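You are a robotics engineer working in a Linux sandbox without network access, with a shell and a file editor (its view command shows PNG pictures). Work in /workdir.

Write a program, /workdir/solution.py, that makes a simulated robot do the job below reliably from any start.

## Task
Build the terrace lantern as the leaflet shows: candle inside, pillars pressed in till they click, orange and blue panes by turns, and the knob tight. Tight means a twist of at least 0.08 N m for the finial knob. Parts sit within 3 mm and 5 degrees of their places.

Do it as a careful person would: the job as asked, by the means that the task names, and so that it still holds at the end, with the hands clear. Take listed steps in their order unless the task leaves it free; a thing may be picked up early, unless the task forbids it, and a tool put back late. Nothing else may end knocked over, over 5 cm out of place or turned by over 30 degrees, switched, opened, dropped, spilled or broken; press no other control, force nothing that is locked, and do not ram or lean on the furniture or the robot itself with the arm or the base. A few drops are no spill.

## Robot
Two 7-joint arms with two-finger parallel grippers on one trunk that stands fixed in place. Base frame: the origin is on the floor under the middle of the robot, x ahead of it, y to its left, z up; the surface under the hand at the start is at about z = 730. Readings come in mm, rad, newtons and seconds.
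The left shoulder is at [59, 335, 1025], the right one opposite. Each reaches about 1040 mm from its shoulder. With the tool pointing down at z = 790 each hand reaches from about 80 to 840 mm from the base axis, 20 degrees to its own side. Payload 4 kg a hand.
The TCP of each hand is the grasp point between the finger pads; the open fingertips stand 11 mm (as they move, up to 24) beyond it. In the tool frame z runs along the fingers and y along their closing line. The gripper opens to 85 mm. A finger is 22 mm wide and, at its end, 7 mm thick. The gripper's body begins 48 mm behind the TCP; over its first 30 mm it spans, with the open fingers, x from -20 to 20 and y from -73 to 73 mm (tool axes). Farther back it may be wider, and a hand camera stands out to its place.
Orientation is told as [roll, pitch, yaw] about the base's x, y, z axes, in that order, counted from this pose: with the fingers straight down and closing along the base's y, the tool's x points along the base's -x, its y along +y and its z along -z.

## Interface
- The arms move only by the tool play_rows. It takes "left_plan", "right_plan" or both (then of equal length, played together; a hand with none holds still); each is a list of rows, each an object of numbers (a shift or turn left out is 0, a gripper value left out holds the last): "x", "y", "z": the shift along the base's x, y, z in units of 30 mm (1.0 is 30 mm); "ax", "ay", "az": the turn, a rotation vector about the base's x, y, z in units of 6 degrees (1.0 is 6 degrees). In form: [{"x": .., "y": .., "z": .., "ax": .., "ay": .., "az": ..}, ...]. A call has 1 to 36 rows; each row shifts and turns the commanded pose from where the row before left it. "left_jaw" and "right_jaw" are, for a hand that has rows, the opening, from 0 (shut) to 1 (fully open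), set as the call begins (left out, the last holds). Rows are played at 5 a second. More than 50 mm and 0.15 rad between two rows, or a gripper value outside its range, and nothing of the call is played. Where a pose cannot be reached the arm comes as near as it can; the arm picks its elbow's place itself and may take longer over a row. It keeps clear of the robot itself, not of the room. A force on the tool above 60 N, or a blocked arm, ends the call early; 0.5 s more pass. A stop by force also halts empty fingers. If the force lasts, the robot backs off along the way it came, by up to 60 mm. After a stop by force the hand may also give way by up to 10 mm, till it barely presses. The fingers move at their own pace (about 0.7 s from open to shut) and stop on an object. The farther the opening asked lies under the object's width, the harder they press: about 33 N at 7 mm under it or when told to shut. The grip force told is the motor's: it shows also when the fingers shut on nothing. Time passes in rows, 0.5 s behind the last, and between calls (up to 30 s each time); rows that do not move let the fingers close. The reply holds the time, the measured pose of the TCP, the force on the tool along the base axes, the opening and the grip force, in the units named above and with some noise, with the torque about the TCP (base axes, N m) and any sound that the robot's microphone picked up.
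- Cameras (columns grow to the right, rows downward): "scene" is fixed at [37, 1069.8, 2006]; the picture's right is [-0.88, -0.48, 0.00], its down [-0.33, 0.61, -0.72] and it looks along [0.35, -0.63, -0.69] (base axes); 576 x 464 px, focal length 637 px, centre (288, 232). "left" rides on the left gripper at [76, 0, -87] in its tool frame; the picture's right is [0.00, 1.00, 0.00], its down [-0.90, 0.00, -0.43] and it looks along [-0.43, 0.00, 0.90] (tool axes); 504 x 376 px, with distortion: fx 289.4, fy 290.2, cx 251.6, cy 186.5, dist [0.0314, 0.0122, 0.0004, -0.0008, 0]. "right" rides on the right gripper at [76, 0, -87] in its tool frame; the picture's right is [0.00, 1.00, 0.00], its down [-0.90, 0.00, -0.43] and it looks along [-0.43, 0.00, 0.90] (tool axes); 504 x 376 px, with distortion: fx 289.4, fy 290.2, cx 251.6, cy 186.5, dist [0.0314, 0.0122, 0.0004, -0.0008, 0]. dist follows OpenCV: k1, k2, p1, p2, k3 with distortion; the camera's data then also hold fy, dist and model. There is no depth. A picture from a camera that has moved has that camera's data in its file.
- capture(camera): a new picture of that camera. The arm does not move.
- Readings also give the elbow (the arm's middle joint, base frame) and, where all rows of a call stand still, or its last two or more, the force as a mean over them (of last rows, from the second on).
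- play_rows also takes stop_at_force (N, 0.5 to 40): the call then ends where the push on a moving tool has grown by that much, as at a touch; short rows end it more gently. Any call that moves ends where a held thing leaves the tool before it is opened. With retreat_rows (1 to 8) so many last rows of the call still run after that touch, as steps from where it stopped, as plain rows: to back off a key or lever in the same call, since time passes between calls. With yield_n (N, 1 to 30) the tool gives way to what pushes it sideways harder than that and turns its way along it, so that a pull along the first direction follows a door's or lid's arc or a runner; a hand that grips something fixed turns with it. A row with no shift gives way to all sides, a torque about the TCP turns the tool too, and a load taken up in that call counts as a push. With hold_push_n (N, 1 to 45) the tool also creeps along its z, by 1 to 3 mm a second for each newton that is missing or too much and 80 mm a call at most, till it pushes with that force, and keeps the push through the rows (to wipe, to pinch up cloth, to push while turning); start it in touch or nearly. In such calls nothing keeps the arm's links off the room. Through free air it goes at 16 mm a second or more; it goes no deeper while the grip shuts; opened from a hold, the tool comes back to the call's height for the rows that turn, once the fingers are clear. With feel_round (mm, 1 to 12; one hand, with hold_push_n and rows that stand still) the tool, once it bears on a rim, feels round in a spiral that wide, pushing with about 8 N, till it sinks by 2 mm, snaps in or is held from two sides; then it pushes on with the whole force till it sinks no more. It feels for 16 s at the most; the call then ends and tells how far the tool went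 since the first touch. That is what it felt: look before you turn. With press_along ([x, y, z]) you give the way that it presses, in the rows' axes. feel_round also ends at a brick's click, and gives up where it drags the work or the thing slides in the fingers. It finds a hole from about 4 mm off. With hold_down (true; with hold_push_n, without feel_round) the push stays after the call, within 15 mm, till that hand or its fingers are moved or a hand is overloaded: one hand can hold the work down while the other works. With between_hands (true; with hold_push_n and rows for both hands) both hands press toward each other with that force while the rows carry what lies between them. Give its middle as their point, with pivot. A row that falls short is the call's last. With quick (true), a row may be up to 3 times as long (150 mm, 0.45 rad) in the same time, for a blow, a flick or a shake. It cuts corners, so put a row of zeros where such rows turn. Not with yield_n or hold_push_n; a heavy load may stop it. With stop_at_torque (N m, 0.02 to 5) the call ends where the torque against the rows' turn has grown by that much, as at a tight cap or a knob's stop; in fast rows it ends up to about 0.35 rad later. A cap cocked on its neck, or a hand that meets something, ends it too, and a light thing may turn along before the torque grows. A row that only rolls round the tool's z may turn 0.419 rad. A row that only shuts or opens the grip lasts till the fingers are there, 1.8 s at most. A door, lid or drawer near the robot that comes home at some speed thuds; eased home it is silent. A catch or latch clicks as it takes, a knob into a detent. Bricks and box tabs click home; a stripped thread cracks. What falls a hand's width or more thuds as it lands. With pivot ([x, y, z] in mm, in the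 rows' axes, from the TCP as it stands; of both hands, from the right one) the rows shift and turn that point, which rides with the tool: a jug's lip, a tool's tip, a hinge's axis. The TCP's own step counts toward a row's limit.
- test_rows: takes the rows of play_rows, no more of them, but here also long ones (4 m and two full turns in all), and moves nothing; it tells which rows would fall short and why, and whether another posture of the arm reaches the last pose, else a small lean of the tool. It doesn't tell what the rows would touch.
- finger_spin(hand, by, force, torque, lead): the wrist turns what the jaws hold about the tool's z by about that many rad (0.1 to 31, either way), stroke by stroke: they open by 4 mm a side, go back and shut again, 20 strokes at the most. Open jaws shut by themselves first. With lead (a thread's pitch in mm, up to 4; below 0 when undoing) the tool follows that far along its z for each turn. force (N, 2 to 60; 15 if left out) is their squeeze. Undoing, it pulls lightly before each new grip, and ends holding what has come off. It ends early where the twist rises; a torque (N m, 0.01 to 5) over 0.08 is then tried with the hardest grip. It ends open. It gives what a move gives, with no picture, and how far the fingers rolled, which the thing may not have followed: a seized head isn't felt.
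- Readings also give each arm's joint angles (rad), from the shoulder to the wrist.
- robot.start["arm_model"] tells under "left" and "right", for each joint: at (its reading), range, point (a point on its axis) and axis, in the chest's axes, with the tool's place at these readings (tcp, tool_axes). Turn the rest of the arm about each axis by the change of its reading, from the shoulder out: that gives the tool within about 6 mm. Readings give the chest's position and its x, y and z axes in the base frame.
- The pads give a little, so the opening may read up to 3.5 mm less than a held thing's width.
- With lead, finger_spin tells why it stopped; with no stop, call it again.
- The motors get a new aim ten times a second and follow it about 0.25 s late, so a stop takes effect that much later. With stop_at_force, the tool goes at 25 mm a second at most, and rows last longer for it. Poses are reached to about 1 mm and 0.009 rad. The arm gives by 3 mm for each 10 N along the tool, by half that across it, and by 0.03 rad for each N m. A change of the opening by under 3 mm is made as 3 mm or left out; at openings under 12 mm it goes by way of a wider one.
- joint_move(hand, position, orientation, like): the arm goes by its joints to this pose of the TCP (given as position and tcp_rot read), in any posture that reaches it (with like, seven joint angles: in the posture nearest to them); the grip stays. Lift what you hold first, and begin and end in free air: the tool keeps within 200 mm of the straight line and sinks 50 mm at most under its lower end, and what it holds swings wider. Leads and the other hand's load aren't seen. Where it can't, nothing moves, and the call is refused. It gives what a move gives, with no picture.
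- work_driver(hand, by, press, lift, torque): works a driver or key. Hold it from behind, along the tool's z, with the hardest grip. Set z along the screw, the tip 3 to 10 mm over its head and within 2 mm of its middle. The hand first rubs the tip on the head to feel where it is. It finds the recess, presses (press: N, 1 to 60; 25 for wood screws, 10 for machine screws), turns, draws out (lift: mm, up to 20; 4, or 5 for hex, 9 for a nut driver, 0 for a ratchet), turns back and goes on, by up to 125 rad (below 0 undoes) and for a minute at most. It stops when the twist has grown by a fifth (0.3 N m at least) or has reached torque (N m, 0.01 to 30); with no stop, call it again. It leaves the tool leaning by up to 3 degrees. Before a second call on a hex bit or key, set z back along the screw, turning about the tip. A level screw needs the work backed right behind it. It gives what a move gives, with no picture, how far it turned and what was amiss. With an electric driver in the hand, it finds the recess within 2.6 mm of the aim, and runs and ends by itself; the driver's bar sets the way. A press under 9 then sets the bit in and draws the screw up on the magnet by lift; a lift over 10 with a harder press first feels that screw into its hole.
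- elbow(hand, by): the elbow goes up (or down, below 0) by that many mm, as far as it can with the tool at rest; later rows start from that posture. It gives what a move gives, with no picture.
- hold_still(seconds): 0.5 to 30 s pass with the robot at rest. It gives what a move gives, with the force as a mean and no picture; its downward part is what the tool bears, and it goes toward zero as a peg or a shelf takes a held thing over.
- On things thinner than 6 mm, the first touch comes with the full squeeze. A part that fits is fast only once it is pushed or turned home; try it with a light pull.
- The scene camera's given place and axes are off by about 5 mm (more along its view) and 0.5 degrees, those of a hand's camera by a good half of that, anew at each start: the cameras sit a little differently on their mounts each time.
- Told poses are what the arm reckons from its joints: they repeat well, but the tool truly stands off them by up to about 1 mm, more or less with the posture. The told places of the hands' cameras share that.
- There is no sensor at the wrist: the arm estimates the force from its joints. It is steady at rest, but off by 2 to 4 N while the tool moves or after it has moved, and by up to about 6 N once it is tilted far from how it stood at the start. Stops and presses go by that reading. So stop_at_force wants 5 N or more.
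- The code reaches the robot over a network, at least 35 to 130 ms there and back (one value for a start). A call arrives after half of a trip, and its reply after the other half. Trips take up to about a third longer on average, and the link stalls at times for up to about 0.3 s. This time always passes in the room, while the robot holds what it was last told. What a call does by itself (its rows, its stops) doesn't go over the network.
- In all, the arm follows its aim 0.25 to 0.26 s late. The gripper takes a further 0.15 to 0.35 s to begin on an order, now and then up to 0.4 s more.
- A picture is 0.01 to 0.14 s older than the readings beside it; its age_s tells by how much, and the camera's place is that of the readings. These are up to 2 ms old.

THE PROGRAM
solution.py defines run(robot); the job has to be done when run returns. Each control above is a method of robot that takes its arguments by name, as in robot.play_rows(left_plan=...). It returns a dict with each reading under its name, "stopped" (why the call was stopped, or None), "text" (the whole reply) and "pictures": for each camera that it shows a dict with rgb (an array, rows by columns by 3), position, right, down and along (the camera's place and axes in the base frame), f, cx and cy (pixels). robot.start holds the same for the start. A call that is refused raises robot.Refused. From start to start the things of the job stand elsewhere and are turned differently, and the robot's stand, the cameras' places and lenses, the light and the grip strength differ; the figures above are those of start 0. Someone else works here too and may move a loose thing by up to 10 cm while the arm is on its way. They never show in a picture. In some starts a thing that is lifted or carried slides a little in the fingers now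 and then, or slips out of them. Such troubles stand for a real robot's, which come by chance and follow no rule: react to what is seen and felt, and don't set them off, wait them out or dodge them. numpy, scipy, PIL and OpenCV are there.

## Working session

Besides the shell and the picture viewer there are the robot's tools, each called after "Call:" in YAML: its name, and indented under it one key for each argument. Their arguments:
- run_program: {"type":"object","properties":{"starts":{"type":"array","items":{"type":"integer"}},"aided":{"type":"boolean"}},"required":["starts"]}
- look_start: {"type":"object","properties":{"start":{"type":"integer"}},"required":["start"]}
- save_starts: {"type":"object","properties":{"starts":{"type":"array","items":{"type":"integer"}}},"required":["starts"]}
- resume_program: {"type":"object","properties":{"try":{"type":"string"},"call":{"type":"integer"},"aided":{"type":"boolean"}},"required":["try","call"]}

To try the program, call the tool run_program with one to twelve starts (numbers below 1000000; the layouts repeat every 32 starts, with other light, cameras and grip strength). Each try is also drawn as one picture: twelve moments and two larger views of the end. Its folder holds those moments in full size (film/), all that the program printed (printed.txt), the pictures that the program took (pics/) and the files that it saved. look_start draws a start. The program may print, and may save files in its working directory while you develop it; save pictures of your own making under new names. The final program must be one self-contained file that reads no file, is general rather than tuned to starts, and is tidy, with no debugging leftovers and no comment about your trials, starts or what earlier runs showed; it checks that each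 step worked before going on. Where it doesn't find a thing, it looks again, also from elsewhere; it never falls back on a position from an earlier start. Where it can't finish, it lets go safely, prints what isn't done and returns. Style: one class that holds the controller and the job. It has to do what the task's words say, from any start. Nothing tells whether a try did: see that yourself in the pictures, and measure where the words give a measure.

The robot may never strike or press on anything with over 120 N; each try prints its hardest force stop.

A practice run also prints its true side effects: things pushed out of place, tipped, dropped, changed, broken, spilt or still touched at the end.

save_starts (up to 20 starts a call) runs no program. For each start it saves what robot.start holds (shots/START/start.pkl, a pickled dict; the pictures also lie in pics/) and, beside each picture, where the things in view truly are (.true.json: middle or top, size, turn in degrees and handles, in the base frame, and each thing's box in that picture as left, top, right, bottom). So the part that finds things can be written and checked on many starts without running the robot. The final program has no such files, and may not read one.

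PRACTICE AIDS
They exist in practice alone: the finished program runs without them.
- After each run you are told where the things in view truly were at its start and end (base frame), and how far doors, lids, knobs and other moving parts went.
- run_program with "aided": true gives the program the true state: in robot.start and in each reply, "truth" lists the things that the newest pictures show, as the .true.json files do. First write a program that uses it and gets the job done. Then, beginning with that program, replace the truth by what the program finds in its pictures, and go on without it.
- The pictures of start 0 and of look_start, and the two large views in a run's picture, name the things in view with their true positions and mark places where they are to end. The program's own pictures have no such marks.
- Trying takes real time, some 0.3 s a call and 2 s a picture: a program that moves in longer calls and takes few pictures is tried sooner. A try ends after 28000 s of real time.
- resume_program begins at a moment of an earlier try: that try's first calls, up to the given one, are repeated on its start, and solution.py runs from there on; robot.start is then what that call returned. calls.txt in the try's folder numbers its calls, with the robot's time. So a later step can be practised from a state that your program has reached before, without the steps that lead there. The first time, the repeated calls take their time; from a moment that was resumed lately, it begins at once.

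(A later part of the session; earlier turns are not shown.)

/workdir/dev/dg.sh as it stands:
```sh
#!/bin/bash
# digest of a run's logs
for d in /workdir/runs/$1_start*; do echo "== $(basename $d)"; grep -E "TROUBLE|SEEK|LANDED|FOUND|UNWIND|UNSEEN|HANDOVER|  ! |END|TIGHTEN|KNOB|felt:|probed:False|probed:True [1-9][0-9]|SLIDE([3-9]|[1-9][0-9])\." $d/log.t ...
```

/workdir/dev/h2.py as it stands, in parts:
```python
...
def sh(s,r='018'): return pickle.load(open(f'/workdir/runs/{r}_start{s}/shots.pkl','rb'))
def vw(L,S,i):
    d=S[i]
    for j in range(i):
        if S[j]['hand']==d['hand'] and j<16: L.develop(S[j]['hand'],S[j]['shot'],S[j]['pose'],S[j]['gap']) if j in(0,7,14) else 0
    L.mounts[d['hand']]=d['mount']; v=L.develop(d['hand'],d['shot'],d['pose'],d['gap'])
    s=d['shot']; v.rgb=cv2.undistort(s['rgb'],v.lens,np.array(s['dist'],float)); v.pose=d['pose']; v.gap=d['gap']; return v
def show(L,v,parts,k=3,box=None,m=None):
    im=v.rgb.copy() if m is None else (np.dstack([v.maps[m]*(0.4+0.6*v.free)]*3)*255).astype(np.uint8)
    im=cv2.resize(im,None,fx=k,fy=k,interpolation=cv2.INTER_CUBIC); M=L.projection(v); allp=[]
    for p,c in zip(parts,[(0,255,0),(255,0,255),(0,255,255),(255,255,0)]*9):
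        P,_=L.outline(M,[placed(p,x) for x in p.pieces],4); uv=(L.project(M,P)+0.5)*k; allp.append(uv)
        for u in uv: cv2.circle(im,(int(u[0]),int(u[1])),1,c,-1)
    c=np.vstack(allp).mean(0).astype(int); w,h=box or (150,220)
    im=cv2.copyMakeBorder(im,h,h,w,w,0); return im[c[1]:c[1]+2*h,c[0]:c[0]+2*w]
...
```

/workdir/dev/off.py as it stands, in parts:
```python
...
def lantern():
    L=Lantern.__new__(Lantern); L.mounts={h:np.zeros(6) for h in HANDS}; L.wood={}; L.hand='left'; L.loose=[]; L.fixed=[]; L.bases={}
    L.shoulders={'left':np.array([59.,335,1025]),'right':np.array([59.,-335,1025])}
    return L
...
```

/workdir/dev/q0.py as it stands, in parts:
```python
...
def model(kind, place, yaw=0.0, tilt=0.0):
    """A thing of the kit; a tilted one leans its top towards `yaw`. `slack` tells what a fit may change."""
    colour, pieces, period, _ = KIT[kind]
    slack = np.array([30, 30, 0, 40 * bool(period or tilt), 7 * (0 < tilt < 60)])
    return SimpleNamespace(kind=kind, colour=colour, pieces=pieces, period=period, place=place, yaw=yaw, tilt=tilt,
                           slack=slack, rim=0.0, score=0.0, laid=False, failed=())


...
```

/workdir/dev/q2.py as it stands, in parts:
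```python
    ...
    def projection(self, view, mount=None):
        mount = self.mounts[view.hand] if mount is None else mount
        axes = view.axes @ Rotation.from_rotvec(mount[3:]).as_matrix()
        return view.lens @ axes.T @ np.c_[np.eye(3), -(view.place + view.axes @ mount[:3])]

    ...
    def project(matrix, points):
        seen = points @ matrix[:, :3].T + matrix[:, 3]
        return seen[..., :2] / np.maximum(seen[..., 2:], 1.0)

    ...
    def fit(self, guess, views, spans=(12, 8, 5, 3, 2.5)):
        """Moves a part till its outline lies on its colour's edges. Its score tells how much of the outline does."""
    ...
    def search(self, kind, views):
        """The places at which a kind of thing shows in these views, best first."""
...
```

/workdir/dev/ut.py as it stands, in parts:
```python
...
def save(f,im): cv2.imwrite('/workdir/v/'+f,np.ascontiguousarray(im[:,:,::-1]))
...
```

Call:
run_program:
  starts: [220,192,205,206,211,215,218,219,221,222,223,242]

```text
start 220: the program ran to its end; ended at 951 s after 594 calls; force stops 0; side effects: none; picture: runs/029_start220/film.png
truly, at the start (base frame, mm): candle cup middle [749.0, 190.0, 756.0], turned -90.0 degrees; candle middle [749.0, 265.0, 770.0], turned -90.0 degrees; orange glass pane middle [639.0, 280.0, 797.0], turned 0.0 degrees; blue glass pane middle [639.0, 204.0, 797.0], turned 0.0 degrees; orange glass pane middle [639.0, 242.0, 797.0], turned 0.0 degrees; blue glass pane middle [639.0, 166.0, 797.0], turned 0.0 degrees; orange glass pane middle [639.0, 128.0, 797.0], turned 0.0 degrees; blue glass pane middle [639.0, 90.0, 797.0], turned 0.0 degrees; lantern roof middle [778.0, -218.0, 786.0], turned 8.0 degrees; copper cowl middle [570.0,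 58.0, 749.0], turned 121.0 degrees; lantern pillar middle [614.0, -145.0, 799.0], turned -90.0 degrees; lantern pillar middle [614.0, -205.0, 799.0], turned -90.0 degrees; lantern pillar middle [614.0, -265.0, 799.0], turned -90.0 degrees; lantern pillar middle [674.0, -145.0, 799.0], turned -90.0 degrees; lantern pillar middle [674.0, -205.0, 799.0], turned -90.0 degrees; lantern pillar middle [674.0, -265.0, 799.0], turned -90.0 degrees
truly, at the end (base frame, mm): candle cup middle [744.0, -10.0, 760.0], turned -92.0 degrees; candle middle [744.0, -11.0, 778.0], turned -106.0 degrees; orange glass pane middle [718.0, -53.0, 801.0], turned -32.0 degrees; blue glass pane middle [694.0, -9.0, 801.0], turned 89.0 degrees; orange glass pane middle [720.0, 34.0, 801.0], turned 28.0 degrees; blue glass pane middle [767.0, -55.0, 801.0], turned 28.0 degrees; orange glass pane middle [794.0, -12.0, 801.0], turned -92.0 degrees; blue glass pane middle [770.0, 33.0, 801.0], turned -32.0 degrees; lantern roof middle [744.0, -11.0, 888.0], turned 28.0 degrees; copper cowl middle [744.0, -11.0, 916.0], turned 119.0 degrees; lantern pillar middle [742.0, -68.0, 804.0], turned -91.0 degrees; lantern pillar middle [695.0, 20.0, 804.0], turned -116.0 degrees; lantern pillar middle [693.0, -38.0, 804.0], turned -92.0 degrees; lantern pillar middle [793.0, -41.0, 804.0], turned -92.0 degrees; lantern pillar middle [746.0, 48.0, 804.0], turned -114.0 degrees; lantern pillar middle [795.0, 17.0, 804.0], turned -92.0 degrees

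start 192: the program ran to its end; ended at 1183 s after 731 calls; force stops 0; side effects: none; picture: runs/029_start192/film.png
truly, at the start (base frame, mm): candle cup middle [699.0, 190.0, 756.0], turned -90.0 degrees; candle middle [699.0, 265.0, 770.0], turned -90.0 degrees; orange glass pane middle [589.0, 280.0, 797.0], turned 0.0 degrees; blue glass pane middle [589.0, 204.0, 797.0], turned 0.0 degrees; orange glass pane middle [589.0, 242.0, 797.0], turned 0.0 degrees; blue glass pane middle [589.0, 166.0, 797.0], turned 0.0 degrees; orange glass pane middle [589.0, 128.0, 797.0], turned 0.0 degrees; blue glass pane middle [589.0, 90.0, 797.0], turned 0.0 degrees; lantern roof middle [762.0, -218.0, 786.0], turned -63.0 degrees; copper cowl middle [508.0, 257.0, 744.0], turned -75.0 degrees; lantern pillar middle [564.0, -145.0, 799.0], turned -90.0 degrees; lantern pillar middle [564.0, -205.0, 799.0], turned -90.0 degrees; lantern pillar middle [564.0, -265.0, 799.0], turned -90.0 degrees; lantern pillar middle [624.0, -145.0, 799.0], turned -90.0 degrees; lantern pillar middle [624.0, -205.0, 799.0], turned -90.0 degrees; lantern pillar middle [624.0, -265.0, 799.0], turned -90.0 degrees
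truly, at the end (base frame, mm): candle cup middle [694.0, -10.0, 760.0], turned -91.0 degrees; candle middle [694.0, -10.0, 778.0], turned -107.0 degrees; orange glass pane middle [668.0, -53.0, 801.0], turned -32.0 degrees; blue glass pane middle [644.0, -9.0, 801.0], turned 88.0 degrees; orange glass pane middle [670.0, 34.0, 801.0], turned 28.0 degrees; blue glass pane middle [717.0, -55.0, 801.0], turned 28.0 degrees; orange glass pane middle [744.0, -12.0, 801.0], turned 88.0 degrees; blue glass pane middle [720.0, 33.0, 801.0], turned -32.0 degrees; lantern roof middle [694.0, -10.0, 888.0], turned -34.0 degrees; copper cowl middle [694.0, -10.0, 916.0], turned -45.0 degrees; lantern pillar middle [745.0, 17.0, 804.0], turned -77.0 degrees; lantern pillar middle [696.0, 48.0, 804.0], turned -76.0 degrees; lantern pillar middle [645.0, 20.0, 804.0], turned -76.0 degrees; lantern pillar middle [692.0, -68.0, 804.0], turned -91.0 degrees; lantern pillar middle [743.0, -41.0, 804.0], turned -91.0 degrees; lantern pillar middle [643.0, -38.0, 804.0], turned -81.0 degrees
Not done: tightening the knob (the knob does not get tight).

start 205: the program ran to its end; ended at 1011 s after 631 calls; force stops 0; side effects: none; picture: runs/029_start205/film.png
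truly, at the start (base frame, mm): candle cup middle [559.0, 332.0, 751.0], turned 10.0 degrees; candle middle [749.0, 315.0, 770.0], turned -90.0 degrees; orange glass pane middle [639.0, 330.0, 797.0], turned 0.0 degrees; blue glass pane middle [639.0, 254.0, 797.0], turned 0.0 degrees; orange glass pane middle [639.0, 292.0, 797.0], turned 0.0 degrees; blue glass pane middle [639.0, 216.0, 797.0], turned 0.0 degrees; orange glass pane middle [639.0, 178.0, 797.0], turned 0.0 degrees; blue glass pane middle [639.0, 140.0, 797.0], turned 0.0 degrees; lantern roof middle [778.0, -214.0, 786.0], turned -157.0 degrees; copper cowl middle [749.0, 165.0, 749.0], turned -90.0 degrees; lantern pillar middle [614.0, -95.0, 799.0], turned -90.0 degrees; lantern pillar middle [614.0, -155.0, 799.0], turned -90.0 degrees; lantern pillar middle [614.0, -215.0, 799.0], turned -90.0 degrees; lantern pillar middle [674.0, -95.0, 799.0], turned -90.0 degrees; lantern pillar middle [674.0, -155.0, 799.0], turned -90.0 degrees; lantern pillar middle [674.0, -215.0, 799.0], turned -90.0 degrees
truly, at the end (base frame, mm): blue glass pane middle [694.0, 42.0, 801.0], turned -92.0 degrees; orange glass pane middle [718.0, -3.0, 801.0], turned -32.0 degrees; blue glass pane middle [768.0, -5.0, 801.0], turned 28.0 degrees; lantern roof middle [744.0, 40.0, 888.0], turned -154.0 degrees; copper cowl middle [744.0, 39.0, 916.0], turned -89.0 degrees; lantern pillar middle [743.0, -18.0, 804.0], turned -91.0 degrees; lantern pillar middle [794.0, 9.0, 804.0], turned -76.0 degrees; lantern pillar middle [693.0, 12.0, 804.0], turned -92.0 degrees; lantern pillar middle [695.0, 70.0, 804.0], turned -77.0 degrees; finial knob middle [744.0, 40.0, 936.0], turned 23.0 degrees

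start 206: the program ran to its end; ended at 971 s after 590 calls; force stops 0; side effects: none; picture: runs/029_start206/film.png
truly, at the start (base frame, mm): candle cup middle [867.0, 53.0, 756.0], turned 88.0 degrees; candle middle [749.0, 365.0, 770.0], turned -90.0 degrees; orange glass pane middle [639.0, 380.0, 797.0], turned 0.0 degrees; blue glass pane middle [639.0, 304.0, 797.0], turned 0.0 degrees; orange glass pane middle [639.0, 342.0, 797.0], turned 0.0 degrees; blue glass pane middle [639.0, 266.0, 797.0], turned 0.0 degrees; orange glass pane middle [639.0, 228.0, 797.0], turned 0.0 degrees; blue glass pane middle [639.0, 190.0, 797.0], turned 0.0 degrees; lantern roof middle [773.0, -137.0, 786.0], turned 76.0 degrees; copper cowl middle [562.0, 271.0, 746.0], turned 120.0 degrees; lantern pillar middle [614.0, -45.0, 799.0], turned -90.0 degrees; lantern pillar middle [614.0, -105.0, 799.0], turned -90.0 degrees; lantern pillar middle [614.0, -165.0, 799.0], turned -90.0 degrees; lantern pillar middle [674.0, -45.0, 799.0], turned -90.0 degrees; lantern pillar middle [674.0, -105.0, 799.0], turned -90.0 degrees; lantern pillar middle [674.0, -165.0, 799.0], turned -90.0 degrees
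truly, at the end (base frame, mm): orange glass pane middle [721.0, 134.0, 801.0], turned 29.0 degrees; blue glass pane middle [694.0, 89.0, 801.0], turned -91.0 degrees; blue glass pane middle [771.0, 132.0, 801.0], turned -31.0 degrees; lantern roof middle [744.0, 89.0, 888.0], turned 89.0 degrees; copper cowl middle [744.0, 88.0, 916.0], turned 166.0 degrees; lantern pillar middle [695.0, 119.0, 804.0], turned -76.0 degrees; lantern pillar middle [795.0, 117.0, 804.0], turned -77.0 degrees; lantern pillar middle [745.0, 147.0, 804.0], turned -76.0 degrees; lantern pillar middle [693.0, 61.0, 804.0], turned -77.0 degrees; finial knob middle [744.0, 89.0, 936.0], turned 55.0 degrees

start 211: the program ran to its end; ended at 96 s after 61 calls; force stops 0; side effects: none; picture: runs/029_start211/film.png
truly, at the start (base frame, mm): candle cup middle [749.0, 190.0, 756.0], turned -90.0 degrees; candle middle [749.0, 265.0, 770.0], turned -90.0 degrees; orange glass pane middle [639.0, 280.0, 797.0], turned 0.0 degrees; blue glass pane middle [639.0, 204.0, 797.0], turned 0.0 degrees; orange glass pane middle [639.0, 242.0, 797.0], turned 0.0 degrees; blue glass pane middle [639.0, 166.0, 797.0], turned 0.0 degrees; orange glass pane middle [639.0, 128.0, 797.0], turned 0.0 degrees; blue glass pane middle [639.0, 90.0, 797.0], turned 0.0 degrees; lantern roof middle [780.0, -258.0, 786.0], turned -171.0 degrees; copper cowl middle [844.0, -71.0, 749.0], turned -7.0 degrees; lantern pillar middle [614.0, -145.0, 799.0], turned -90.0 degrees; lantern pillar middle [614.0, -205.0, 799.0], turned -90.0 degrees; lantern pillar middle [614.0, -265.0, 799.0], turned -90.0 degrees; lantern pillar middle [674.0, -145.0, 799.0], turned -90.0 degrees; lantern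 pillar middle [674.0, -205.0, 799.0], turned -90.0 degrees; lantern pillar middle [674.0, -265.0, 799.0], turned -90.0 degrees
truly, at the end (base frame, mm): candle cup middle [749.0, 190.0, 756.0], turned -90.0 degrees; candle middle [749.0, 265.0, 770.0], turned -90.0 degrees; orange glass pane middle [639.0, 280.0, 797.0], turned 0.0 degrees; blue glass pane middle [639.0, 204.0, 797.0], turned 0.0 degrees; orange glass pane middle [639.0, 242.0, 797.0], turned 0.0 degrees; blue glass pane middle [639.0, 166.0, 797.0], turned 0.0 degrees; orange glass pane middle [639.0, 128.0, 797.0], turned 0.0 degrees; blue glass pane middle [639.0, 90.0, 797.0], turned 0.0 degrees; lantern roof middle [780.0, -258.0, 786.0], turned -171.0 degrees; copper cowl middle [844.0, -71.0, 749.0], turned -7.0 degrees; lantern pillar middle [614.0, -145.0, 799.0], turned -90.0 degrees; lantern pillar middle [614.0, -205.0, 799.0], turned -90.0 degrees; lantern pillar middle [614.0, -265.0, 799.0], turned -90.0 degrees; lantern pillar middle [674.0, -145.0, 799.0], turned -90.0 degrees; lantern pillar middle [674.0, -205.0, 799.0], turned -90.0 degrees; lantern pillar middle [674.0, -265.0, 799.0], turned -90.0 degrees
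Not done: everything (the roof is not to be seen).

start 215: the program ran to its end; ended at 914 s after 598 calls; force stops 0; side effects: none; picture: runs/029_start215/film.png
truly, at the start (base frame, mm): candle cup middle [506.0, 245.0, 750.0], turned 104.0 degrees; candle middle [722.0, 395.0, 770.0], turned -81.0 degrees; orange glass pane middle [589.0, 380.0, 797.0], turned 0.0 degrees; blue glass pane middle [589.0, 304.0, 797.0], turned 0.0 degrees; orange glass pane middle [589.0, 342.0, 797.0], turned 0.0 degrees; blue glass pane middle [589.0, 266.0, 797.0], turned 0.0 degrees; orange glass pane middle [589.0, 228.0, 797.0], turned 0.0 degrees; blue glass pane middle [589.0, 190.0, 797.0], turned 0.0 degrees; lantern roof middle [757.0, -146.0, 786.0], turned 18.0 degrees; copper cowl middle [521.0, 320.0, 749.0], turned 105.0 degrees; lantern pillar middle [564.0, -45.0, 799.0], turned -90.0 degrees; lantern pillar middle [564.0, -105.0, 799.0], turned -90.0 degrees; lantern pillar middle [564.0, -165.0, 799.0], turned -90.0 degrees; lantern pillar middle [624.0, -45.0, 799.0], turned -90.0 degrees; lantern pillar middle [624.0, -105.0, 799.0], turned -90.0 degrees; lantern pillar middle [624.0, -165.0, 799.0], turned -90.0 degrees
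truly, at the end (base frame, mm): blue glass pane middle [644.0, 91.0, 801.0], turned -91.0 degrees; orange glass pane middle [668.0, 47.0, 801.0], turned -31.0 degrees; blue glass pane middle [718.0, 46.0, 801.0], turned 28.0 degrees; lantern roof middle [694.0, 90.0, 888.0], turned 30.0 degrees; copper cowl middle [694.0, 89.0, 916.0], turned 94.0 degrees; lantern pillar middle [643.0, 62.0, 804.0], turned -91.0 degrees; lantern pillar middle [743.0, 59.0, 804.0], turned -77.0 degrees; lantern pillar middle [692.0, 32.0, 804.0], turned -92.0 degrees; lantern pillar middle [645.0, 120.0, 804.0], turned -76.0 degrees; finial knob middle [694.0, 90.0, 936.0], turned 41.0 degrees

start 218: the program ran to its end; ended at 993 s after 624 calls; force stops 0; side effects: none; picture: runs/029_start218/film.png
truly, at the start (base frame, mm): candle cup middle [572.0, 199.0, 756.0], turned -152.0 degrees; candle middle [749.0, 265.0, 770.0], turned -90.0 degrees; orange glass pane middle [639.0, 280.0, 797.0], turned 0.0 degrees; blue glass pane middle [639.0, 204.0, 797.0], turned 0.0 degrees; orange glass pane middle [639.0, 242.0, 797.0], turned 0.0 degrees; blue glass pane middle [639.0, 166.0, 797.0], turned 0.0 degrees; orange glass pane middle [639.0, 128.0, 797.0], turned 0.0 degrees; blue glass pane middle [639.0, 90.0, 797.0], turned 0.0 degrees; lantern roof middle [815.0, -220.0, 786.0], turned -14.0 degrees; copper cowl middle [565.0, 107.0, 748.0], turned 61.0 degrees; lantern pillar middle [614.0, -145.0, 799.0], turned -90.0 degrees; lantern pillar middle [614.0, -205.0, 799.0], turned -90.0 degrees; lantern pillar middle [614.0, -265.0, 799.0], turned -90.0 degrees; lantern pillar middle [674.0, -145.0, 799.0], turned -90.0 degrees; lantern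 pillar middle [674.0, -205.0, 799.0], turned -90.0 degrees; lantern pillar middle [674.0, -265.0, 799.0], turned -90.0 degrees
truly, at the end (base frame, mm): candle middle [742.0, -10.0, 778.0], turned -106.0 degrees; orange glass pane middle [720.0, 34.0, 801.0], turned 28.0 degrees; blue glass pane middle [694.0, -9.0, 801.0], turned 89.0 degrees; orange glass pane middle [717.0, -52.0, 801.0], turned -32.0 degrees; blue glass pane middle [770.0, 33.0, 801.0], turned -32.0 degrees; orange glass pane middle [763.0, -9.0, 795.0], turned -92.0 degrees; blue glass pane middle [768.0, -54.0, 801.0], turned 28.0 degrees; lantern roof middle [744.0, -10.0, 888.0], turned -31.0 degrees; copper cowl middle [743.0, -10.0, 916.0], turned 90.0 degrees; lantern pillar middle [695.0, 20.0, 804.0], turned -85.0 degrees; lantern pillar middle [693.0, -38.0, 804.0], turned -93.0 degrees; lantern pillar middle [793.0, -41.0, 804.0], turned -91.0 degrees; lantern pillar middle [746.0, 48.0, 804.0], turned -92.0 degrees; lantern pillar middle [795.0, 17.0, 804.0], turned -91.0 degrees; finial knob middle [744.0, -10.0, 936.0], turned 49.0 degrees

start 219: the program ran to its end; ended at 932 s after 590 calls; force stops 0; side effects: none; picture: runs/029_start219/film.png
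truly, at the start (base frame, mm): candle cup middle [506.0, 181.0, 750.0], turned -100.0 degrees; candle middle [699.0, 215.0, 770.0], turned -90.0 degrees; orange glass pane middle [589.0, 230.0, 797.0], turned 0.0 degrees; blue glass pane middle [589.0, 154.0, 797.0], turned 0.0 degrees; orange glass pane middle [589.0, 192.0, 797.0], turned 0.0 degrees; blue glass pane middle [589.0, 116.0, 797.0], turned 0.0 degrees; orange glass pane middle [589.0, 78.0, 797.0], turned 0.0 degrees; blue glass pane middle [589.0, 40.0, 797.0], turned 0.0 degrees; lantern roof middle [734.0, -275.0, 786.0], turned -90.0 degrees; copper cowl middle [529.0, -64.0, 749.0], turned 114.0 degrees; lantern pillar middle [564.0, -195.0, 799.0], turned -90.0 degrees; lantern pillar middle [564.0, -255.0, 799.0], turned -90.0 degrees; lantern pillar middle [564.0, -315.0, 799.0], turned -90.0 degrees; lantern pillar middle [624.0, -195.0, 799.0], turned -90.0 degrees; lantern pillar middle [624.0, -255.0, 799.0], turned -90.0 degrees; lantern pillar middle [624.0, -315.0, 799.0], turned -90.0 degrees
truly, at the end (base frame, mm): orange glass pane middle [670.0, -16.0, 801.0], turned 28.0 degrees; blue glass pane middle [720.0, -18.0, 801.0], turned -32.0 degrees; lantern roof middle [694.0, -60.0, 888.0], turned -92.0 degrees; copper cowl middle [694.0, -60.0, 916.0], turned 124.0 degrees; lantern pillar middle [745.0, -33.0, 804.0], turned -76.0 degrees; lantern pillar middle [645.0, -30.0, 804.0], turned -91.0 degrees; lantern pillar middle [696.0, -2.0, 804.0], turned -91.0 degrees; finial knob middle [694.0, -60.0, 936.0], turned 23.0 degrees

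start 221: the program ran to its end; ended at 942 s after 561 calls; force stops 0; side effects: none; picture: runs/029_start221/film.png
truly, at the start (base frame, mm): candle cup middle [575.0, -23.0, 756.0], turned 57.0 degrees; candle middle [699.0, 265.0, 770.0], turned -90.0 degrees; orange glass pane middle [589.0, 280.0, 797.0], turned 0.0 degrees; blue glass pane middle [589.0, 204.0, 797.0], turned 0.0 degrees; orange glass pane middle [589.0, 242.0, 797.0], turned 0.0 degrees; blue glass pane middle [589.0, 166.0, 797.0], turned 0.0 degrees; orange glass pane middle [589.0, 128.0, 797.0], turned 0.0 degrees; blue glass pane middle [589.0, 90.0, 797.0], turned 0.0 degrees; lantern roof middle [734.0, -225.0, 786.0], turned -90.0 degrees; copper cowl middle [803.0, -53.0, 749.0], turned -172.0 degrees; lantern pillar middle [564.0, -145.0, 799.0], turned -90.0 degrees; lantern pillar middle [564.0, -205.0, 799.0], turned -90.0 degrees; lantern pillar middle [564.0, -265.0, 799.0], turned -90.0 degrees; lantern pillar middle [624.0, -145.0, 799.0], turned -90.0 degrees; lantern pillar middle [624.0, -205.0, 799.0], turned -90.0 degrees; lantern pillar middle [624.0, -265.0, 799.0], turned -90.0 degrees
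truly, at the end (base frame, mm): candle cup middle [694.0, -10.0, 760.0], turned 56.0 degrees; candle middle [694.0, -10.0, 778.0], turned -106.0 degrees; orange glass pane middle [670.0, 34.0, 801.0], turned 29.0 degrees; blue glass pane middle [644.0, -9.0, 801.0], turned 89.0 degrees; orange glass pane middle [667.0, -53.0, 801.0], turned -31.0 degrees; blue glass pane middle [718.0, -54.0, 801.0], turned 29.0 degrees; orange glass pane middle [744.0, -11.0, 801.0], turned -91.0 degrees; blue glass pane middle [720.0, 33.0, 801.0], turned -31.0 degrees; lantern roof middle [694.0, -10.0, 888.0], turned -93.0 degrees; copper cowl middle [694.0, -11.0, 916.0], turned -139.0 degrees; lantern pillar middle [745.0, 18.0, 804.0], turned -77.0 degrees; lantern pillar middle [695.0, 48.0, 804.0], turned -77.0 degrees; lantern pillar middle [644.0, 20.0, 804.0], turned -76.0 degrees; lantern pillar middle [693.0, -68.0, 804.0], turned -92.0 degrees; lantern pillar middle [743.0, -40.0, 804.0], turned -92.0 degrees; lantern pillar middle [643.0, -38.0, 804.0], turned -77.0 degrees

start 222: the program ran to its end; ended at 362 s after 229 calls; force stops 0; side effects: lantern pane0 on the floor; picture: runs/029_start222/film.png
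truly, at the start (base frame, mm): candle cup middle [749.0, 340.0, 756.0], turned -90.0 degrees; candle middle [749.0, 415.0, 770.0], turned -90.0 degrees; orange glass pane middle [639.0, 430.0, 797.0], turned 0.0 degrees; blue glass pane middle [639.0, 354.0, 797.0], turned 0.0 degrees; orange glass pane middle [639.0, 392.0, 797.0], turned 0.0 degrees; blue glass pane middle [639.0, 316.0, 797.0], turned 0.0 degrees; orange glass pane middle [639.0, 278.0, 797.0], turned 0.0 degrees; blue glass pane middle [639.0, 240.0, 797.0], turned 0.0 degrees; lantern roof middle [805.0, -102.0, 786.0], turned 118.0 degrees; copper cowl middle [605.0, 155.0, 749.0], turned -135.0 degrees; lantern pillar middle [614.0, 5.0, 799.0], turned -90.0 degrees; lantern pillar middle [614.0, -55.0, 799.0], turned -90.0 degrees; lantern pillar middle [614.0, -115.0, 799.0], turned -90.0 degrees; lantern pillar middle [674.0, 5.0, 799.0], turned -90.0 degrees; lantern pillar middle [674.0, -115.0, 799.0], turned -90.0 degrees; finial knob middle [626.0, 63.0, 757.0], turned -32.0 degrees
truly, at the end (base frame, mm): candle cup middle [744.0, 140.0, 760.0], turned -120.0 degrees; candle middle [744.0, 141.0, 778.0], turned -106.0 degrees; orange glass pane middle [157.0, 126.0, 1.0], turned -178.0 degrees; blue glass pane middle [639.0, 354.0, 797.0], turned 0.0 degrees; orange glass pane middle [639.0, 392.0, 797.0], turned 0.0 degrees; blue glass pane middle [639.0, 316.0, 797.0], turned 0.0 degrees; orange glass pane middle [639.0, 278.0, 797.0], turned 0.0 degrees; blue glass pane middle [639.0, 240.0, 797.0], turned 0.0 degrees; lantern roof middle [805.0, -102.0, 786.0], turned 118.0 degrees; copper cowl middle [605.0, 155.0, 749.0], turned -135.0 degrees; lantern pillar middle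 [794.0, 169.0, 804.0], turned -76.0 degrees; lantern pillar middle [744.0, 82.0, 804.0], turned -90.0 degrees; lantern pillar middle [693.0, 112.0, 804.0], turned -91.0 degrees; lantern pillar middle [794.0, 111.0, 804.0], turned -76.0 degrees; lantern pillar middle [744.0, 198.0, 804.0], turned -75.0 degrees; lantern pillar middle [694.0, 170.0, 804.0], turned -75.0 degrees
Not done: orange pane, orange pane, orange pane, blue pane, blue pane, blue pane, roof, cowl, knob, tightening the knob (the orange pane is not to be seen).

start 223: the program ran to its end; ended at 954 s after 614 calls; force stops 0; side effects: none; picture: runs/029_start223/film.png
truly, at the start (base frame, mm): candle cup middle [582.0, 186.0, 756.0], turned -92.0 degrees; candle middle [749.0, 365.0, 770.0], turned -90.0 degrees; orange glass pane middle [639.0, 380.0, 797.0], turned 0.0 degrees; blue glass pane middle [639.0, 304.0, 797.0], turned 0.0 degrees; orange glass pane middle [639.0, 342.0, 797.0], turned 0.0 degrees; blue glass pane middle [639.0, 266.0, 797.0], turned 0.0 degrees; orange glass pane middle [639.0, 228.0, 797.0], turned 0.0 degrees; blue glass pane middle [639.0, 190.0, 797.0], turned 0.0 degrees; lantern roof middle [812.0, -160.0, 786.0], turned 23.0 degrees; copper cowl middle [749.0, 215.0, 749.0], turned -90.0 degrees; lantern pillar middle [614.0, -45.0, 799.0], turned -90.0 degrees; lantern pillar middle [614.0, -105.0, 799.0], turned -90.0 degrees; lantern pillar middle [614.0, -165.0, 799.0], turned -90.0 degrees; lantern pillar middle [674.0, -45.0, 799.0], turned -90.0 degrees; lantern pillar middle [674.0, -105.0, 799.0], turned -90.0 degrees; lantern pillar middle [674.0, -165.0, 799.0], turned -90.0 degrees
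truly, at the end (base frame, mm): blue glass pane middle [694.0, 91.0, 801.0], turned -91.0 degrees; orange glass pane middle [718.0, 47.0, 801.0], turned -31.0 degrees; blue glass pane middle [768.0, 46.0, 801.0], turned 28.0 degrees; lantern roof middle [744.0, 90.0, 888.0], turned 28.0 degrees; copper cowl middle [744.0, 90.0, 916.0], turned -93.0 degrees; lantern pillar middle [794.0, 59.0, 804.0], turned -77.0 degrees; lantern pillar middle [743.0, 32.0, 804.0], turned -91.0 degrees; lantern pillar middle [695.0, 120.0, 804.0], turned -77.0 degrees; lantern pillar middle [693.0, 62.0, 804.0], turned -76.0 degrees; finial knob middle [744.0, 90.0, 936.0], turned 24.0 degrees

start 242: the program ran to its end; ended at 869 s after 557 calls; force stops 0; side effects: none; picture: runs/029_start242/film.png
truly, at the start (base frame, mm): candle cup middle [524.0, -12.0, 756.0], turned -163.0 degrees; candle middle [699.0, 215.0, 770.0], turned -90.0 degrees; orange glass pane middle [589.0, 230.0, 797.0], turned 0.0 degrees; blue glass pane middle [589.0, 154.0, 797.0], turned 0.0 degrees; orange glass pane middle [589.0, 192.0, 797.0], turned 0.0 degrees; blue glass pane middle [589.0, 116.0, 797.0], turned 0.0 degrees; orange glass pane middle [589.0, 78.0, 797.0], turned 0.0 degrees; blue glass pane middle [589.0, 40.0, 797.0], turned 0.0 degrees; lantern roof middle [734.0, -275.0, 786.0], turned -90.0 degrees; copper cowl middle [699.0, 65.0, 749.0], turned -90.0 degrees; lantern pillar middle [564.0, -195.0, 799.0], turned -90.0 degrees; lantern pillar middle [564.0, -255.0, 799.0], turned -90.0 degrees; lantern pillar middle [564.0, -315.0, 799.0], turned -90.0 degrees; lantern pillar middle [624.0, -195.0, 799.0], turned -90.0 degrees; lantern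 pillar middle [624.0, -255.0, 799.0], turned -90.0 degrees; lantern pillar middle [624.0, -315.0, 799.0], turned -90.0 degrees
truly, at the end (base frame, mm): blue glass pane middle [644.0, -58.0, 801.0], turned 88.0 degrees; orange glass pane middle [671.0, -16.0, 801.0], turned 28.0 degrees; blue glass pane middle [721.0, -18.0, 801.0], turned -32.0 degrees; lantern roof middle [694.0, -60.0, 888.0], turned -91.0 degrees; copper cowl middle [695.0, -60.0, 916.0], turned -91.0 degrees; lantern pillar middle [643.0, -88.0, 804.0], turned -92.0 degrees; lantern pillar middle [645.0, -30.0, 804.0], turned -92.0 degrees; lantern pillar middle [745.0, -33.0, 804.0], turned -92.0 degrees; lantern pillar middle [696.0, -2.0, 804.0], turned -77.0 degrees; finial knob middle [694.0, -60.0, 936.0], turned 4.0 degrees
```

```bash
cd /workdir/dev; ./dg.sh 029 210 | grep -v "probed:True" | grep -vE "went since|knob [lr].*KNOB\[ ?-?[01]\.[0-9] "; grep -E "oran" ../runs/029_start218/log.txt | cut -c1-250; grep -E "TROUBLE" ../runs/029_start222/log.txt | cut -c1-350; awk '{t+=$1; printf "%s/%s/%s%s ", $1,$2,$3,($4?"#":"")} END{print "sum",t}' ../runs/029_start192/winds.txt | sed 's/0\././g'
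```

```text
== 029_start192
52   SEEK cowl None #16
68   FOUND [509. 256. 741.] y175 t31 s0.94
1177 TROUBLE the knob does not get tight
1177 TIGHTEN right 20 120 #40 #........#...##...#.##..#.#...#..#...#....##....
1182 END cpu 23
== 029_start205
68   UNWIND
78     ! r [ 520.1 -243.9  938. ] ['right hand OOR: row 25 (row 25: joint 4 at its end
98     ! r [484.1 375.  858.7] ['stopped in row 1 (left hand): the arm was blocked (hand on the other arm)
101 TROUBLE ~cup r1/55>31/11 the hand does not get to its place
662 knob l-30/50>120/-40 #36 d[ 1.2 -0.3] s1.00 gap23.5/22N flip #37 under[ 1.8 -0.7] #38 KNOB[-1.   0.1  0.2] at[0.2 0.5 1.1] end[0.2 0.5 1.1] flip
1006 TIGHTEN left 25 90 #39 .......#.......#...........#.###
1011 END cpu 24
== 029_start206
191 pill l-30/25>-15/25 #19 d[ 0.6 -0.4] s0.76 gap10.1/43N at[ 0.1 -0.1  7.2] #20 SLIDE-5.0 RIM[ 0.1 -0.1  7.2] felt:True c end[ 0.1  0.8 -0.4]
656   UNWIND
966 TIGHTEN left 25 120 #41 ...#..............########
971 END cpu 33
== 029_start211
52   SEEK roof None #16
96 END cpu 10
== 029_start215
908 TIGHTEN left 15 120 #41 ..................###..###.#
914 END cpu 23
== 029_start218
208 pill r30/25>30/25 #20 d[ 0.8 -0. ] s0.78 gap9.9/34N at[ 0.2 -0.4 10.6] #21 SLIDE-0.8 RIM[ 0.2 -0.4 10.6] felt:True c end[ 0.5 -0.3 -0.3]
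304 pill r30/20>30/20 #24 d[-0.2 -0.4] s0.72 gap9.9/34N at[ 0.5  0.5 10.6] #25 SLIDE0.4 RIM[ 0.5  0.5 10.6] felt:True c end[-1.7 -0.5 -0.7]
987 TIGHTEN right 25 90 #40 .#........#.............#..####
993 END cpu 25
== 029_start219
558     ! r [530.3 -64.8 933.9] ['heard: thud', 'stopped in row 7 (right hand): the held thing left the tool
563 TROUBLE cowl r30/12>30/12 #35 d[ 0.  -0.5] s1.00 gap43.7/33N RECOVER gap31.3 at[530. -65. 934.] LANDED:False #36 d[-3.  -2.2] s1.00 stopped in row 7 (right hand): the held thing left the tool
927 TIGHTEN right 15 120 #42 ..................##.####
932 END cpu 24
== 029_start220
378 oran l1/25>30/25 #27 d[-0.8  1.2] s0.98 gap2.7/38N at[ 0.3 -0.4 15.7] #28 SLIDE14.7 end[ 0.3 -0.4 15.7]
944 TIGHTEN right 25 90 #40 ...#.....##....###.###.#..######
951 END cpu 24
== 029_start221
936 TIGHTEN right 20 120 #40 ..................#######
942 END cpu 23
== 029_start222
53   SEEK roof None #16
68   FOUND [ 806. -101.  786.] y28 t0 s0.87
306     ! l [639.8 427.2 986.2] ['stopped in row 5 (left hand): the held thing left the tool
307     ! l [639.8 427.5 986.1] ['heard: thud, thud']
308   SEEK orange pane [639.8 427.2 986.2] #29
357 TROUBLE oranE l92/25>-0/25 #27 d[-0.6  1. ] s0.93 gap45.5/41N RECOVER gap34.5 at[640. 427. 986.] LANDED:False #28 UNSEEN the orange pane is not to be seen
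362 END cpu 26
== 029_start223
51   SEEK candle None #16
80   FOUND [750. 364. 770.] y0 t0 s1.00
93     ! l [582.9 184.7 802.4] ['stopped in row 5 (left hand): the held thing left the tool
98 TROUBLE cup l0/16>-15/16 #22 d[-1.1 -0.4] s0.69 gap40.0/22N RECOVER gap27.3 at[583. 185. 802.] LANDED:False #23 d[0.1 0.2] s0.71 stopped in row 5 (left hand): the held thing left the tool
948 TIGHTEN left 25 120 #47 ###.##..##.##..##.###.########
954 END cpu 24
== 029_start242
65   SEEK cup [524.72757337 -12.32207864 756.        ] #17
69   FOUND [574. -47. 756.] y0 t0 s1.00
69 cup r0/20>15/20 #16 UNSEEN
864 TIGHTEN right 15 120 #40 ........#.........#######
869 END cpu 23
388 oranE r88/30>-0/30 #27 d[-0.1  0.4] s0.88 q-0.7,0.2,1.0,0.9 held[ 0.3 -0.6] gap45.5/33N at[ 0.2  0.6 16.2] RIM[ 0.2  0.6 16.2] probed:True 28s end[-1.3  2.6 12.9] q0.1,0.3,0.8,-0.7
419 oran l1/25>30/25 #28 d[ 0.1 -0. ] s1.00 q0.4,-0.4,0.4,0.2 held[-0.5  0.2] gap2.9/29N at[ 0.6  0.3 -0.2] end[ 0.6  0.3 -0.2] q0.8,-0.3,1.0,-0.9
445 oran l1/25>-30/25 #29 d[-0.2  0.7] s0.96 q0.4,-0.3,0.4,0.0 held[ 0.1 -0.3] gap2.9/29N at[-0.4  0.4  0.1] end[-0.4  0.4  0.1] q0.2,-0.3,0.7,0.2
357 TROUBLE oranE l92/25>-0/25 #27 d[-0.6  1. ] s0.93 q0.8,-0.2,1.2,-1.4 held[-0.6  0.5] gap45.5/41N RECOVER gap34.5 at[640. 427. 986.] LANDED:False #28 UNSEEN the orange pane is not to be seen
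120/.20/.21# 120/-.04/.04 120/.05/.15 120/.15/.16 120/-.03/-.02 120/-.04/-.01 120/.01/.02 120/.18/.02 120/.02/-.03 120/.18/.22# 120/.06/.04 120/-.07/-.11 120/-.10/.01 120/.15/.28# 120/.11/.24# 120/-.00/.01 120/.05/-.05 120/-.16/-.10 116/.02/-.04# 120/.06/-.01 120/.17/.28# 120/.21/.18# 120/-.04/-.12 120/.23/.16 13/-.03/-.03# 120/.04/.15 119/.18/.03# 120/.20/.15 120/-.07/.03 120/.05/.09 46/-.15/-.06# 120/.22/.12 120/.13/.00 18/-.05/-.01# 120/.23/.17 120/.06/.07 120/.13/.13 92/.10/-.09# 120/.25/.12 120/.05/.08 120/.05/.08 120/.00/.09 3/-.08/-.02# 18/-.02/-.02# 120/.12/.05 120/.13/.10 120/.02/-.01 120/.05/-.01 sum 5225
```

```bash
cd /workdir/dev && for s in 223 220 215; do awk '{t+=$1; printf "%s/%s%s ", $1,$3,($4?"#":"")} END{print "sum",t}' ../runs/029_start$s/winds.txt | sed 's/0\././g'; done; sed -n 3,12p ../runs/029_start205/log.txt | cut -c1-330; grep -h "oranE\|blueE" ../runs/02[0-9]_start*/log.txt | sed -E 's/ q-?[0-9.,-]+//g; s/#[0-9]+ //g; s/ true\[.*\)\]//; s/held\[[^]]*\] //' | cut -c1-170
```

```text
88/.01# 87/.03# 67/-.01# 120/-.18 86/-.06# 117/-.01# 120/-.13 120/.13 53/-.01# 34/-.03# 120/-.11 85/-.04# 111/.13# 120/-.06 120/.10 120/.18# 92/-.03# 120/-.14 74/-.08# 77/.10# 67/.01# 120/.15 84/-.02# 43/-.04# 28/-.04# 10/.01# 34/-.08# 3/.00# 79/-.08# 33/.02# sum 2432
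90/.15 90/-.14 90/-.01 90/.28# 90/-.16 90/-.03 90/-.01 90/.01 90/.01 38/-.04# 62/-.02# 90/.13 90/-.06 90/-.01 90/-.27 90/.21# 90/.24# 90/.37# 90/.09 42/-.00# 90/.34# 90/.25# 90/.16 90/.19# 90/.05 90/-.09 52/-.08# 18/-.02# 18/.04# 90/.25# 11/-.10# 38/-.08# sum 2439
120/.01 120/-.04 120/-.02 120/.03 120/.05 120/-.00 120/.04 120/.04 120/.02 120/-.00 120/.04 120/.02 120/.05 120/.06 120/.08 120/.06 120/.02 120/-.05 99/-.07# 39/-.03# 25/-.01# 120/.18 120/.05 49/.00# 14/-.03# 31/-.00# 120/.09 66/-.01# sum 2843
51 found roof(780,-214,y-7,t0,s0.90) cup(560,331,y181,t44,s1.00) cand(750,315,y0,t0,s0.87) cowl(749,164,y0,t0,s1.00) knob(638,-40,y50,t90,s0.97) ppppppbobboo 0.57
68   UNWIND q0.4,0.6,1.0,-1.6
78     ! r [ 520.1 -243.9  938. ] ['right hand out of reach, approached as far as the arm can: row 25 (row 25: joint 4 at its end (1 is at the sho']
93   -> q1.9,-2.0,1.3,1.6 58.4
98     ! r [484.1 375.  858.7] ['stopped in row 1 (left hand): the arm was blocked (hand on the other arm); the commanded pose is now the measu']
101 TROUBLE ~cup r1/55>31/11 the hand does not get to its place
127 ~cup r1/55>31/11 #16 d[0.2 1.1] s1.00 q2.2,-1.4,1.2,-1.0 held[0.3 0.2] gap39.7/23N end[ 0.9  1.  -0.5] q1.8,-1.7,1.6,0.6
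149 cup r31/20>30/20 #17 d[ 0.5 -0.7] s0.87 q1.8,-1.8,1.5,0.7 held[-0.2  0.4] gap39.3/23N at[ 0.2  0.3 -0.2] end[ 0.2  0.3 -0.2] q1.7,-1.8,1.4,0.5
178 cand l0/20>-15/20 #18 d[ 0.3 -0.4] s0.80 q0.2,-0.3,0.7,0.2 held[-0.2  0.1] gap30.0/22N at[ 0.2 -0.1 -0.1] end[ 0.2 -0.1 -0.1] q0.2,-0.2,0.7,-0.1
206 ~knob r50/0>150/0 #19 d[-0.3  0.2] s0.97 q1.6,-1.4,1.7,0.9 held[ 0.7 -0.3] gap23.5/23N end[ 0.1  0.6 -0.1] q1.5,-1.4,1.6,2.7
334 oranE r92/25>0/25 d[0.4 0.8] s0.99 gap45.6/25N at[ 0.7 -0.6 15.4] RIM[ 0.7 -0.6 15.4] probed:True 9s end[ 0.2 -0.3 11. ]
392 oranE r88/35>-0/35 d[0.4 1.3] s0.87 gap45.6/22N at[ 1.1 -0.  12.1] end[ 1.1 -0.  12.1]
357 oranE r90/25>-0/25 d[0.8 1.1] s0.80 gap45.6/34N at[-0.3  0.4 11. ] end[-0.3  0.4 11. ]
362 oranE l-89/30>-0/30 d[-0.2  0.8] s0.97 gap45.5/42N at[-0.3  0.1 15.7] RIM[-0.3  0.1 15.7] probed:True 9s end[ 0.6  0.7 11.5]
323 oranE l-91/25>-0/25 d[-0.5  2.1] s0.88 gap45.5/45N at[-0.2 -0.4 10.1] end[-0.2 -0.4 10.1]
337 oranE l-91/30>0/30 d[-0.2  1.7] s0.99 gap45.7/41N at[ 0.5  0.1 11.6] end[ 0.5  0.1 11.6]
357 oranE r90/25>0/25 d[-0.5  0.5] s0.99 gap45.5/26N at[-0.1  0.6 11.2] end[-0.1  0.6 11.2]
378 oranE r90/35>-0/35 d[-0.5  1.1] s0.94 gap45.7/22N at[ 0.9  0.3 12.3] end[ 0.9  0.3 12.3]
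334 oranE l-90/30>-0/30 d[1.1 1.4] s0.94 gap45.5/40N at[-0.7  0.2 11. ] end[-0.7  0.2 11. ]
320 oranE l91/25>-0/25 d[-0.7  0.9] s0.96 gap45.6/35N at[ 0.4 -0.2 15.9] RIM[ 0.4 -0.2 15.9] probed:True 5s end[-0.7  0.4 11.1]
331 oranE l-91/30>0/30 d[-1.   1.8] s1.00 gap45.5/42N at[ 0.4  0.4 11.5] end[ 0.4  0.4 11.5]
325 oranE r89/35>0/35 d[-1.3  1.4] s0.95 gap45.5/24N at[ 0.1 -0.7 12.8] end[ 0.1 -0.7 12.8]
429 oranE l-90/30>0/30 d[0.  1.3] s0.99 gap45.6/23N at[ 1.4  0.2 15.9] RIM[ 1.4  0.2 15.9] probed:True 10s end[ 0.4  1.9 11.1]
344 oranE l-91/25>-0/25 d[0.  1.5] s0.99 gap45.6/43N at[ 1.2 -0.3 16. ] RIM[ 1.2 -0.3 16. ] probed:True 5s end[ 0.3  0.1 11.6]
388 oranE r88/30>-0/30 d[-0.1  0.4] s0.88 gap45.5/33N at[ 0.2  0.6 16.2] RIM[ 0.2  0.6 16.2] probed:True 28s end[-1.3  2.6 12.9]
347 oranE r91/30>-0/30 d[ 0.2 -0.1] s1.00 gap45.6/42N at[ 1.  -0.1 16.2] RIM[ 1.  -0.1 16.2] probed:True 10s end[ 1.7  1.3 11.4]
375 oranE r91/25>-0/25 d[-0.1  0.6] s0.94 gap45.6/34N at[-0.1 -0.  12.2] end[-0.1 -0.  12.2]
357 TROUBLE oranE l92/25>-0/25 d[-0.6  1. ] s0.93 gap45.5/41N RECOVER gap34.5 at[640. 427. 986.] LANDED:False UNSEEN the orange pane is not to be seen
391 oranE l-91/25>-0/25 d[-0.2  2. ] s0.88 gap45.6/23N at[-0.6  0.  11.5] end[-0.6  0.  11.5]
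```

```bash
cd /workdir/dev && cat > h10.py <<'E'
from h2 import *
L=lantern(); S=sh(211,'029'); ims=[]; V=[vw(L,S,i) for i in range(len(S))]
g=model('roof',np.array([780,-258,786.]),-171+90)
for i,v in enumerate(V):
    u=L.project(L.projection(v),g.place)
    if i>12 and 0<u[0]<504 and 0<u[1]<376:
        f=L.fit(g,[v]); print(i,u.round(),f.place.round(1),'%.1f %.2f'%(f.yaw,f.score), [(p.place[:2].round(),round(p.score,2)) for p in L.search('roof',[v])])
        ims.append(np.vstack([show(L,v,[f],k=2,box=(170,150)),show(L,v,[f],m='dark',k=2,box=(170,150))]))
save('a.png',np.hstack(ims[:5]))
E
python h10.py
```

```text
14 [325.  87.] [ 782.  -257.3  786. ] -80.3 1.00 [(array([746.,  -9.]), np.float64(0.87))]
15 [486. 196.] [ 784.4 -260.1  786. ] -80.5 0.80 [(array([ 783., -259.]), np.float64(0.78)), (array([744., -10.]), np.float64(0.61))]
16 [324.  88.] [ 782.1 -257.7  786. ] -80.3 1.00 [(array([746.,  -9.]), np.float64(0.88))]
17 [487. 196.] [ 784.7 -261.1  786. ] -80.4 0.76 []
20 [358. 208.] [ 782.1 -258.3  786. ] -80.5 0.99 [(array([746., -11.]), np.float64(0.93))]
21 [420. 109.] [ 782.8 -257.8  786. ] -80.4 0.99 [(array([ 783., -258.]), np.float64(0.99)), (array([746.,  -9.]), np.float64(0.95))]
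22 [232. 175.] [ 781.3 -257.6  786. ] -80.5 1.00 [(array([747.,  -9.]), np.float64(0.65))]
```

View /workdir/v/a.png

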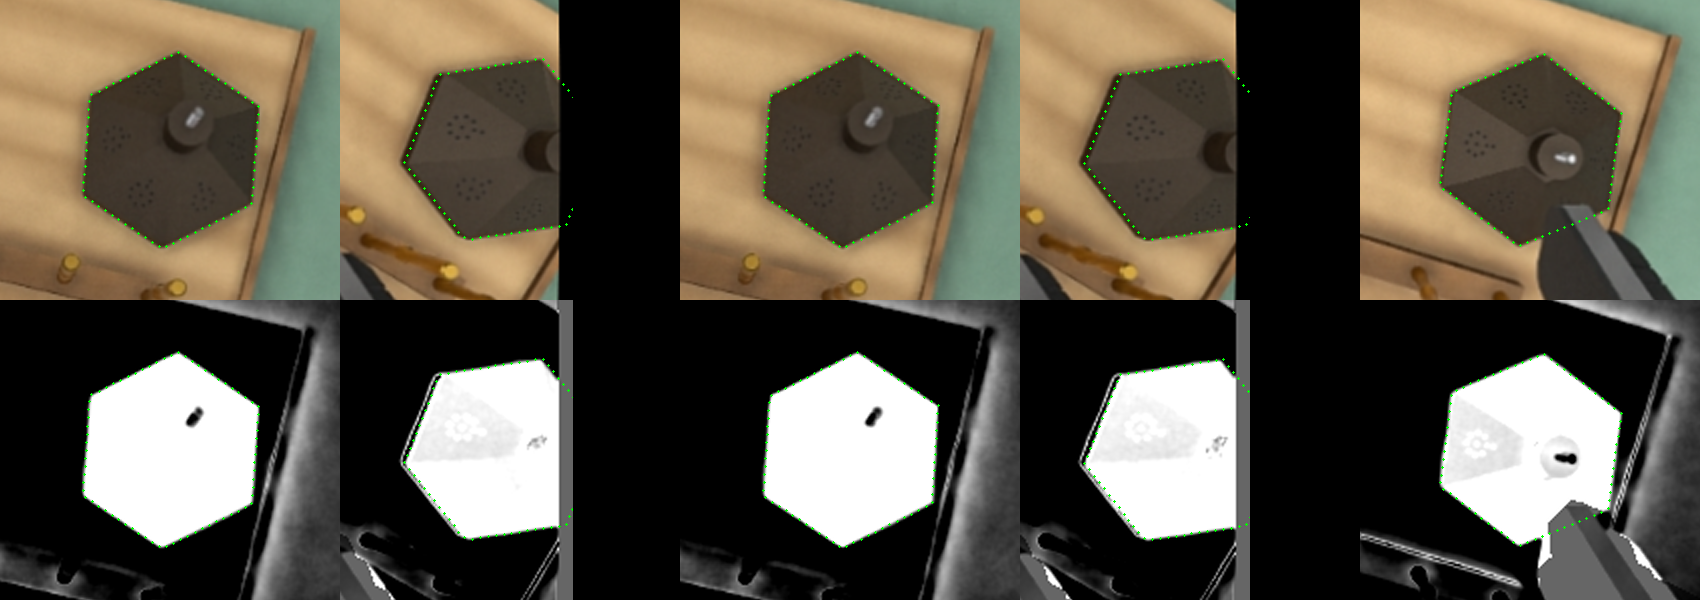

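```bash
cd /workdir/dev && cat > h10.py <<'E'
from h2 import *
for s,r,idx in ((211,'029',(14,20,22)),(222,'029',(14,)),(175,'026',(14,)),(181,'027',(14,)),(202,'027',(14,))):
    L=lantern(); S=sh(s,r); fit=L.fit
    def f(g,v,*a):
        p=fit(g,v,*a); print('  ',g.place[:2],g.yaw,'->',p.place[:2].round(),'%.0f %.2f'%(p.yaw,p.score),end=';'); return p
    L.fit=f
    for i in idx: print(s,i,end=''); L.search('roof',[vw(L,S,i)]); print()
E
python h10.py
```

```text
211 14   [749.  -6.] 50 -> [746.  -9.] 60 0.87;   [ 440. -147.] 0 -> [ 428. -141.] -1 0.31;   [ 764. -234.] 10 -> [ 779. -253.] 11 0.19;   [698. -69.] 50 -> [693. -82.] 45 0.02;
211 20   [725.   0.] 40 -> [746. -11.] 60 0.93;   [ 740. -249.] 30 -> [ 722. -269.] 41 0.12;   [527. -39.] 0 -> [506. -42.] 32 0.00;   [ 938. -120.] 0 -> [ 944. -116.] 13 0.12;
211 22   [749.  -9.] 0 -> [747.  -9.] 0 0.65;   [ 545. -153.] 0 -> [ 567. -150.] 5 0.08;   [ 761. -234.] 10 -> [ 777. -255.] 18 0.22;   [ 809. -300.] 30 -> [ 805. -285.] 40 0.21;
222 14   [737. 150.] 50 -> [747. 142.] 60 0.85;   [440. -48.] 0 -> [429. -38.] 4 0.22;   [797. -78.] 0 -> [805. -99.] 9 0.24;   [731.  69.] 50 -> [746.  83.] 58 0.05;
175 14   [689.  96.] 50 -> [696.  89.] 60 0.85;   [440. -48.] 50 -> [430. -47.] 62 0.17;   [ 728. -126.] 0 -> [ 741. -149.] 8 0.22;   [683.  15.] 50 -> [685.  11.] 49 0.01;
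181 14   [692. 147.] 50 -> [695. 141.] 60 0.85;   [440. -54.] 50 -> [458. -67.] 60 0.18;   [731. -63.] 0 -> [735. -74.] 0 1.00;   [683.  66.] 40 -> [684.  62.] 48 0.01;
202 14   [698.  90.] 50 -> [696.  90.] 60 0.82;   [440. -78.] 50 -> [ 458. -103.] 60 0.20;   [ 749. -150.] 0 -> [ 748. -163.] 9 0.95;   [647.  27.] 0 -> [639.  17.] 41 0.02;
```

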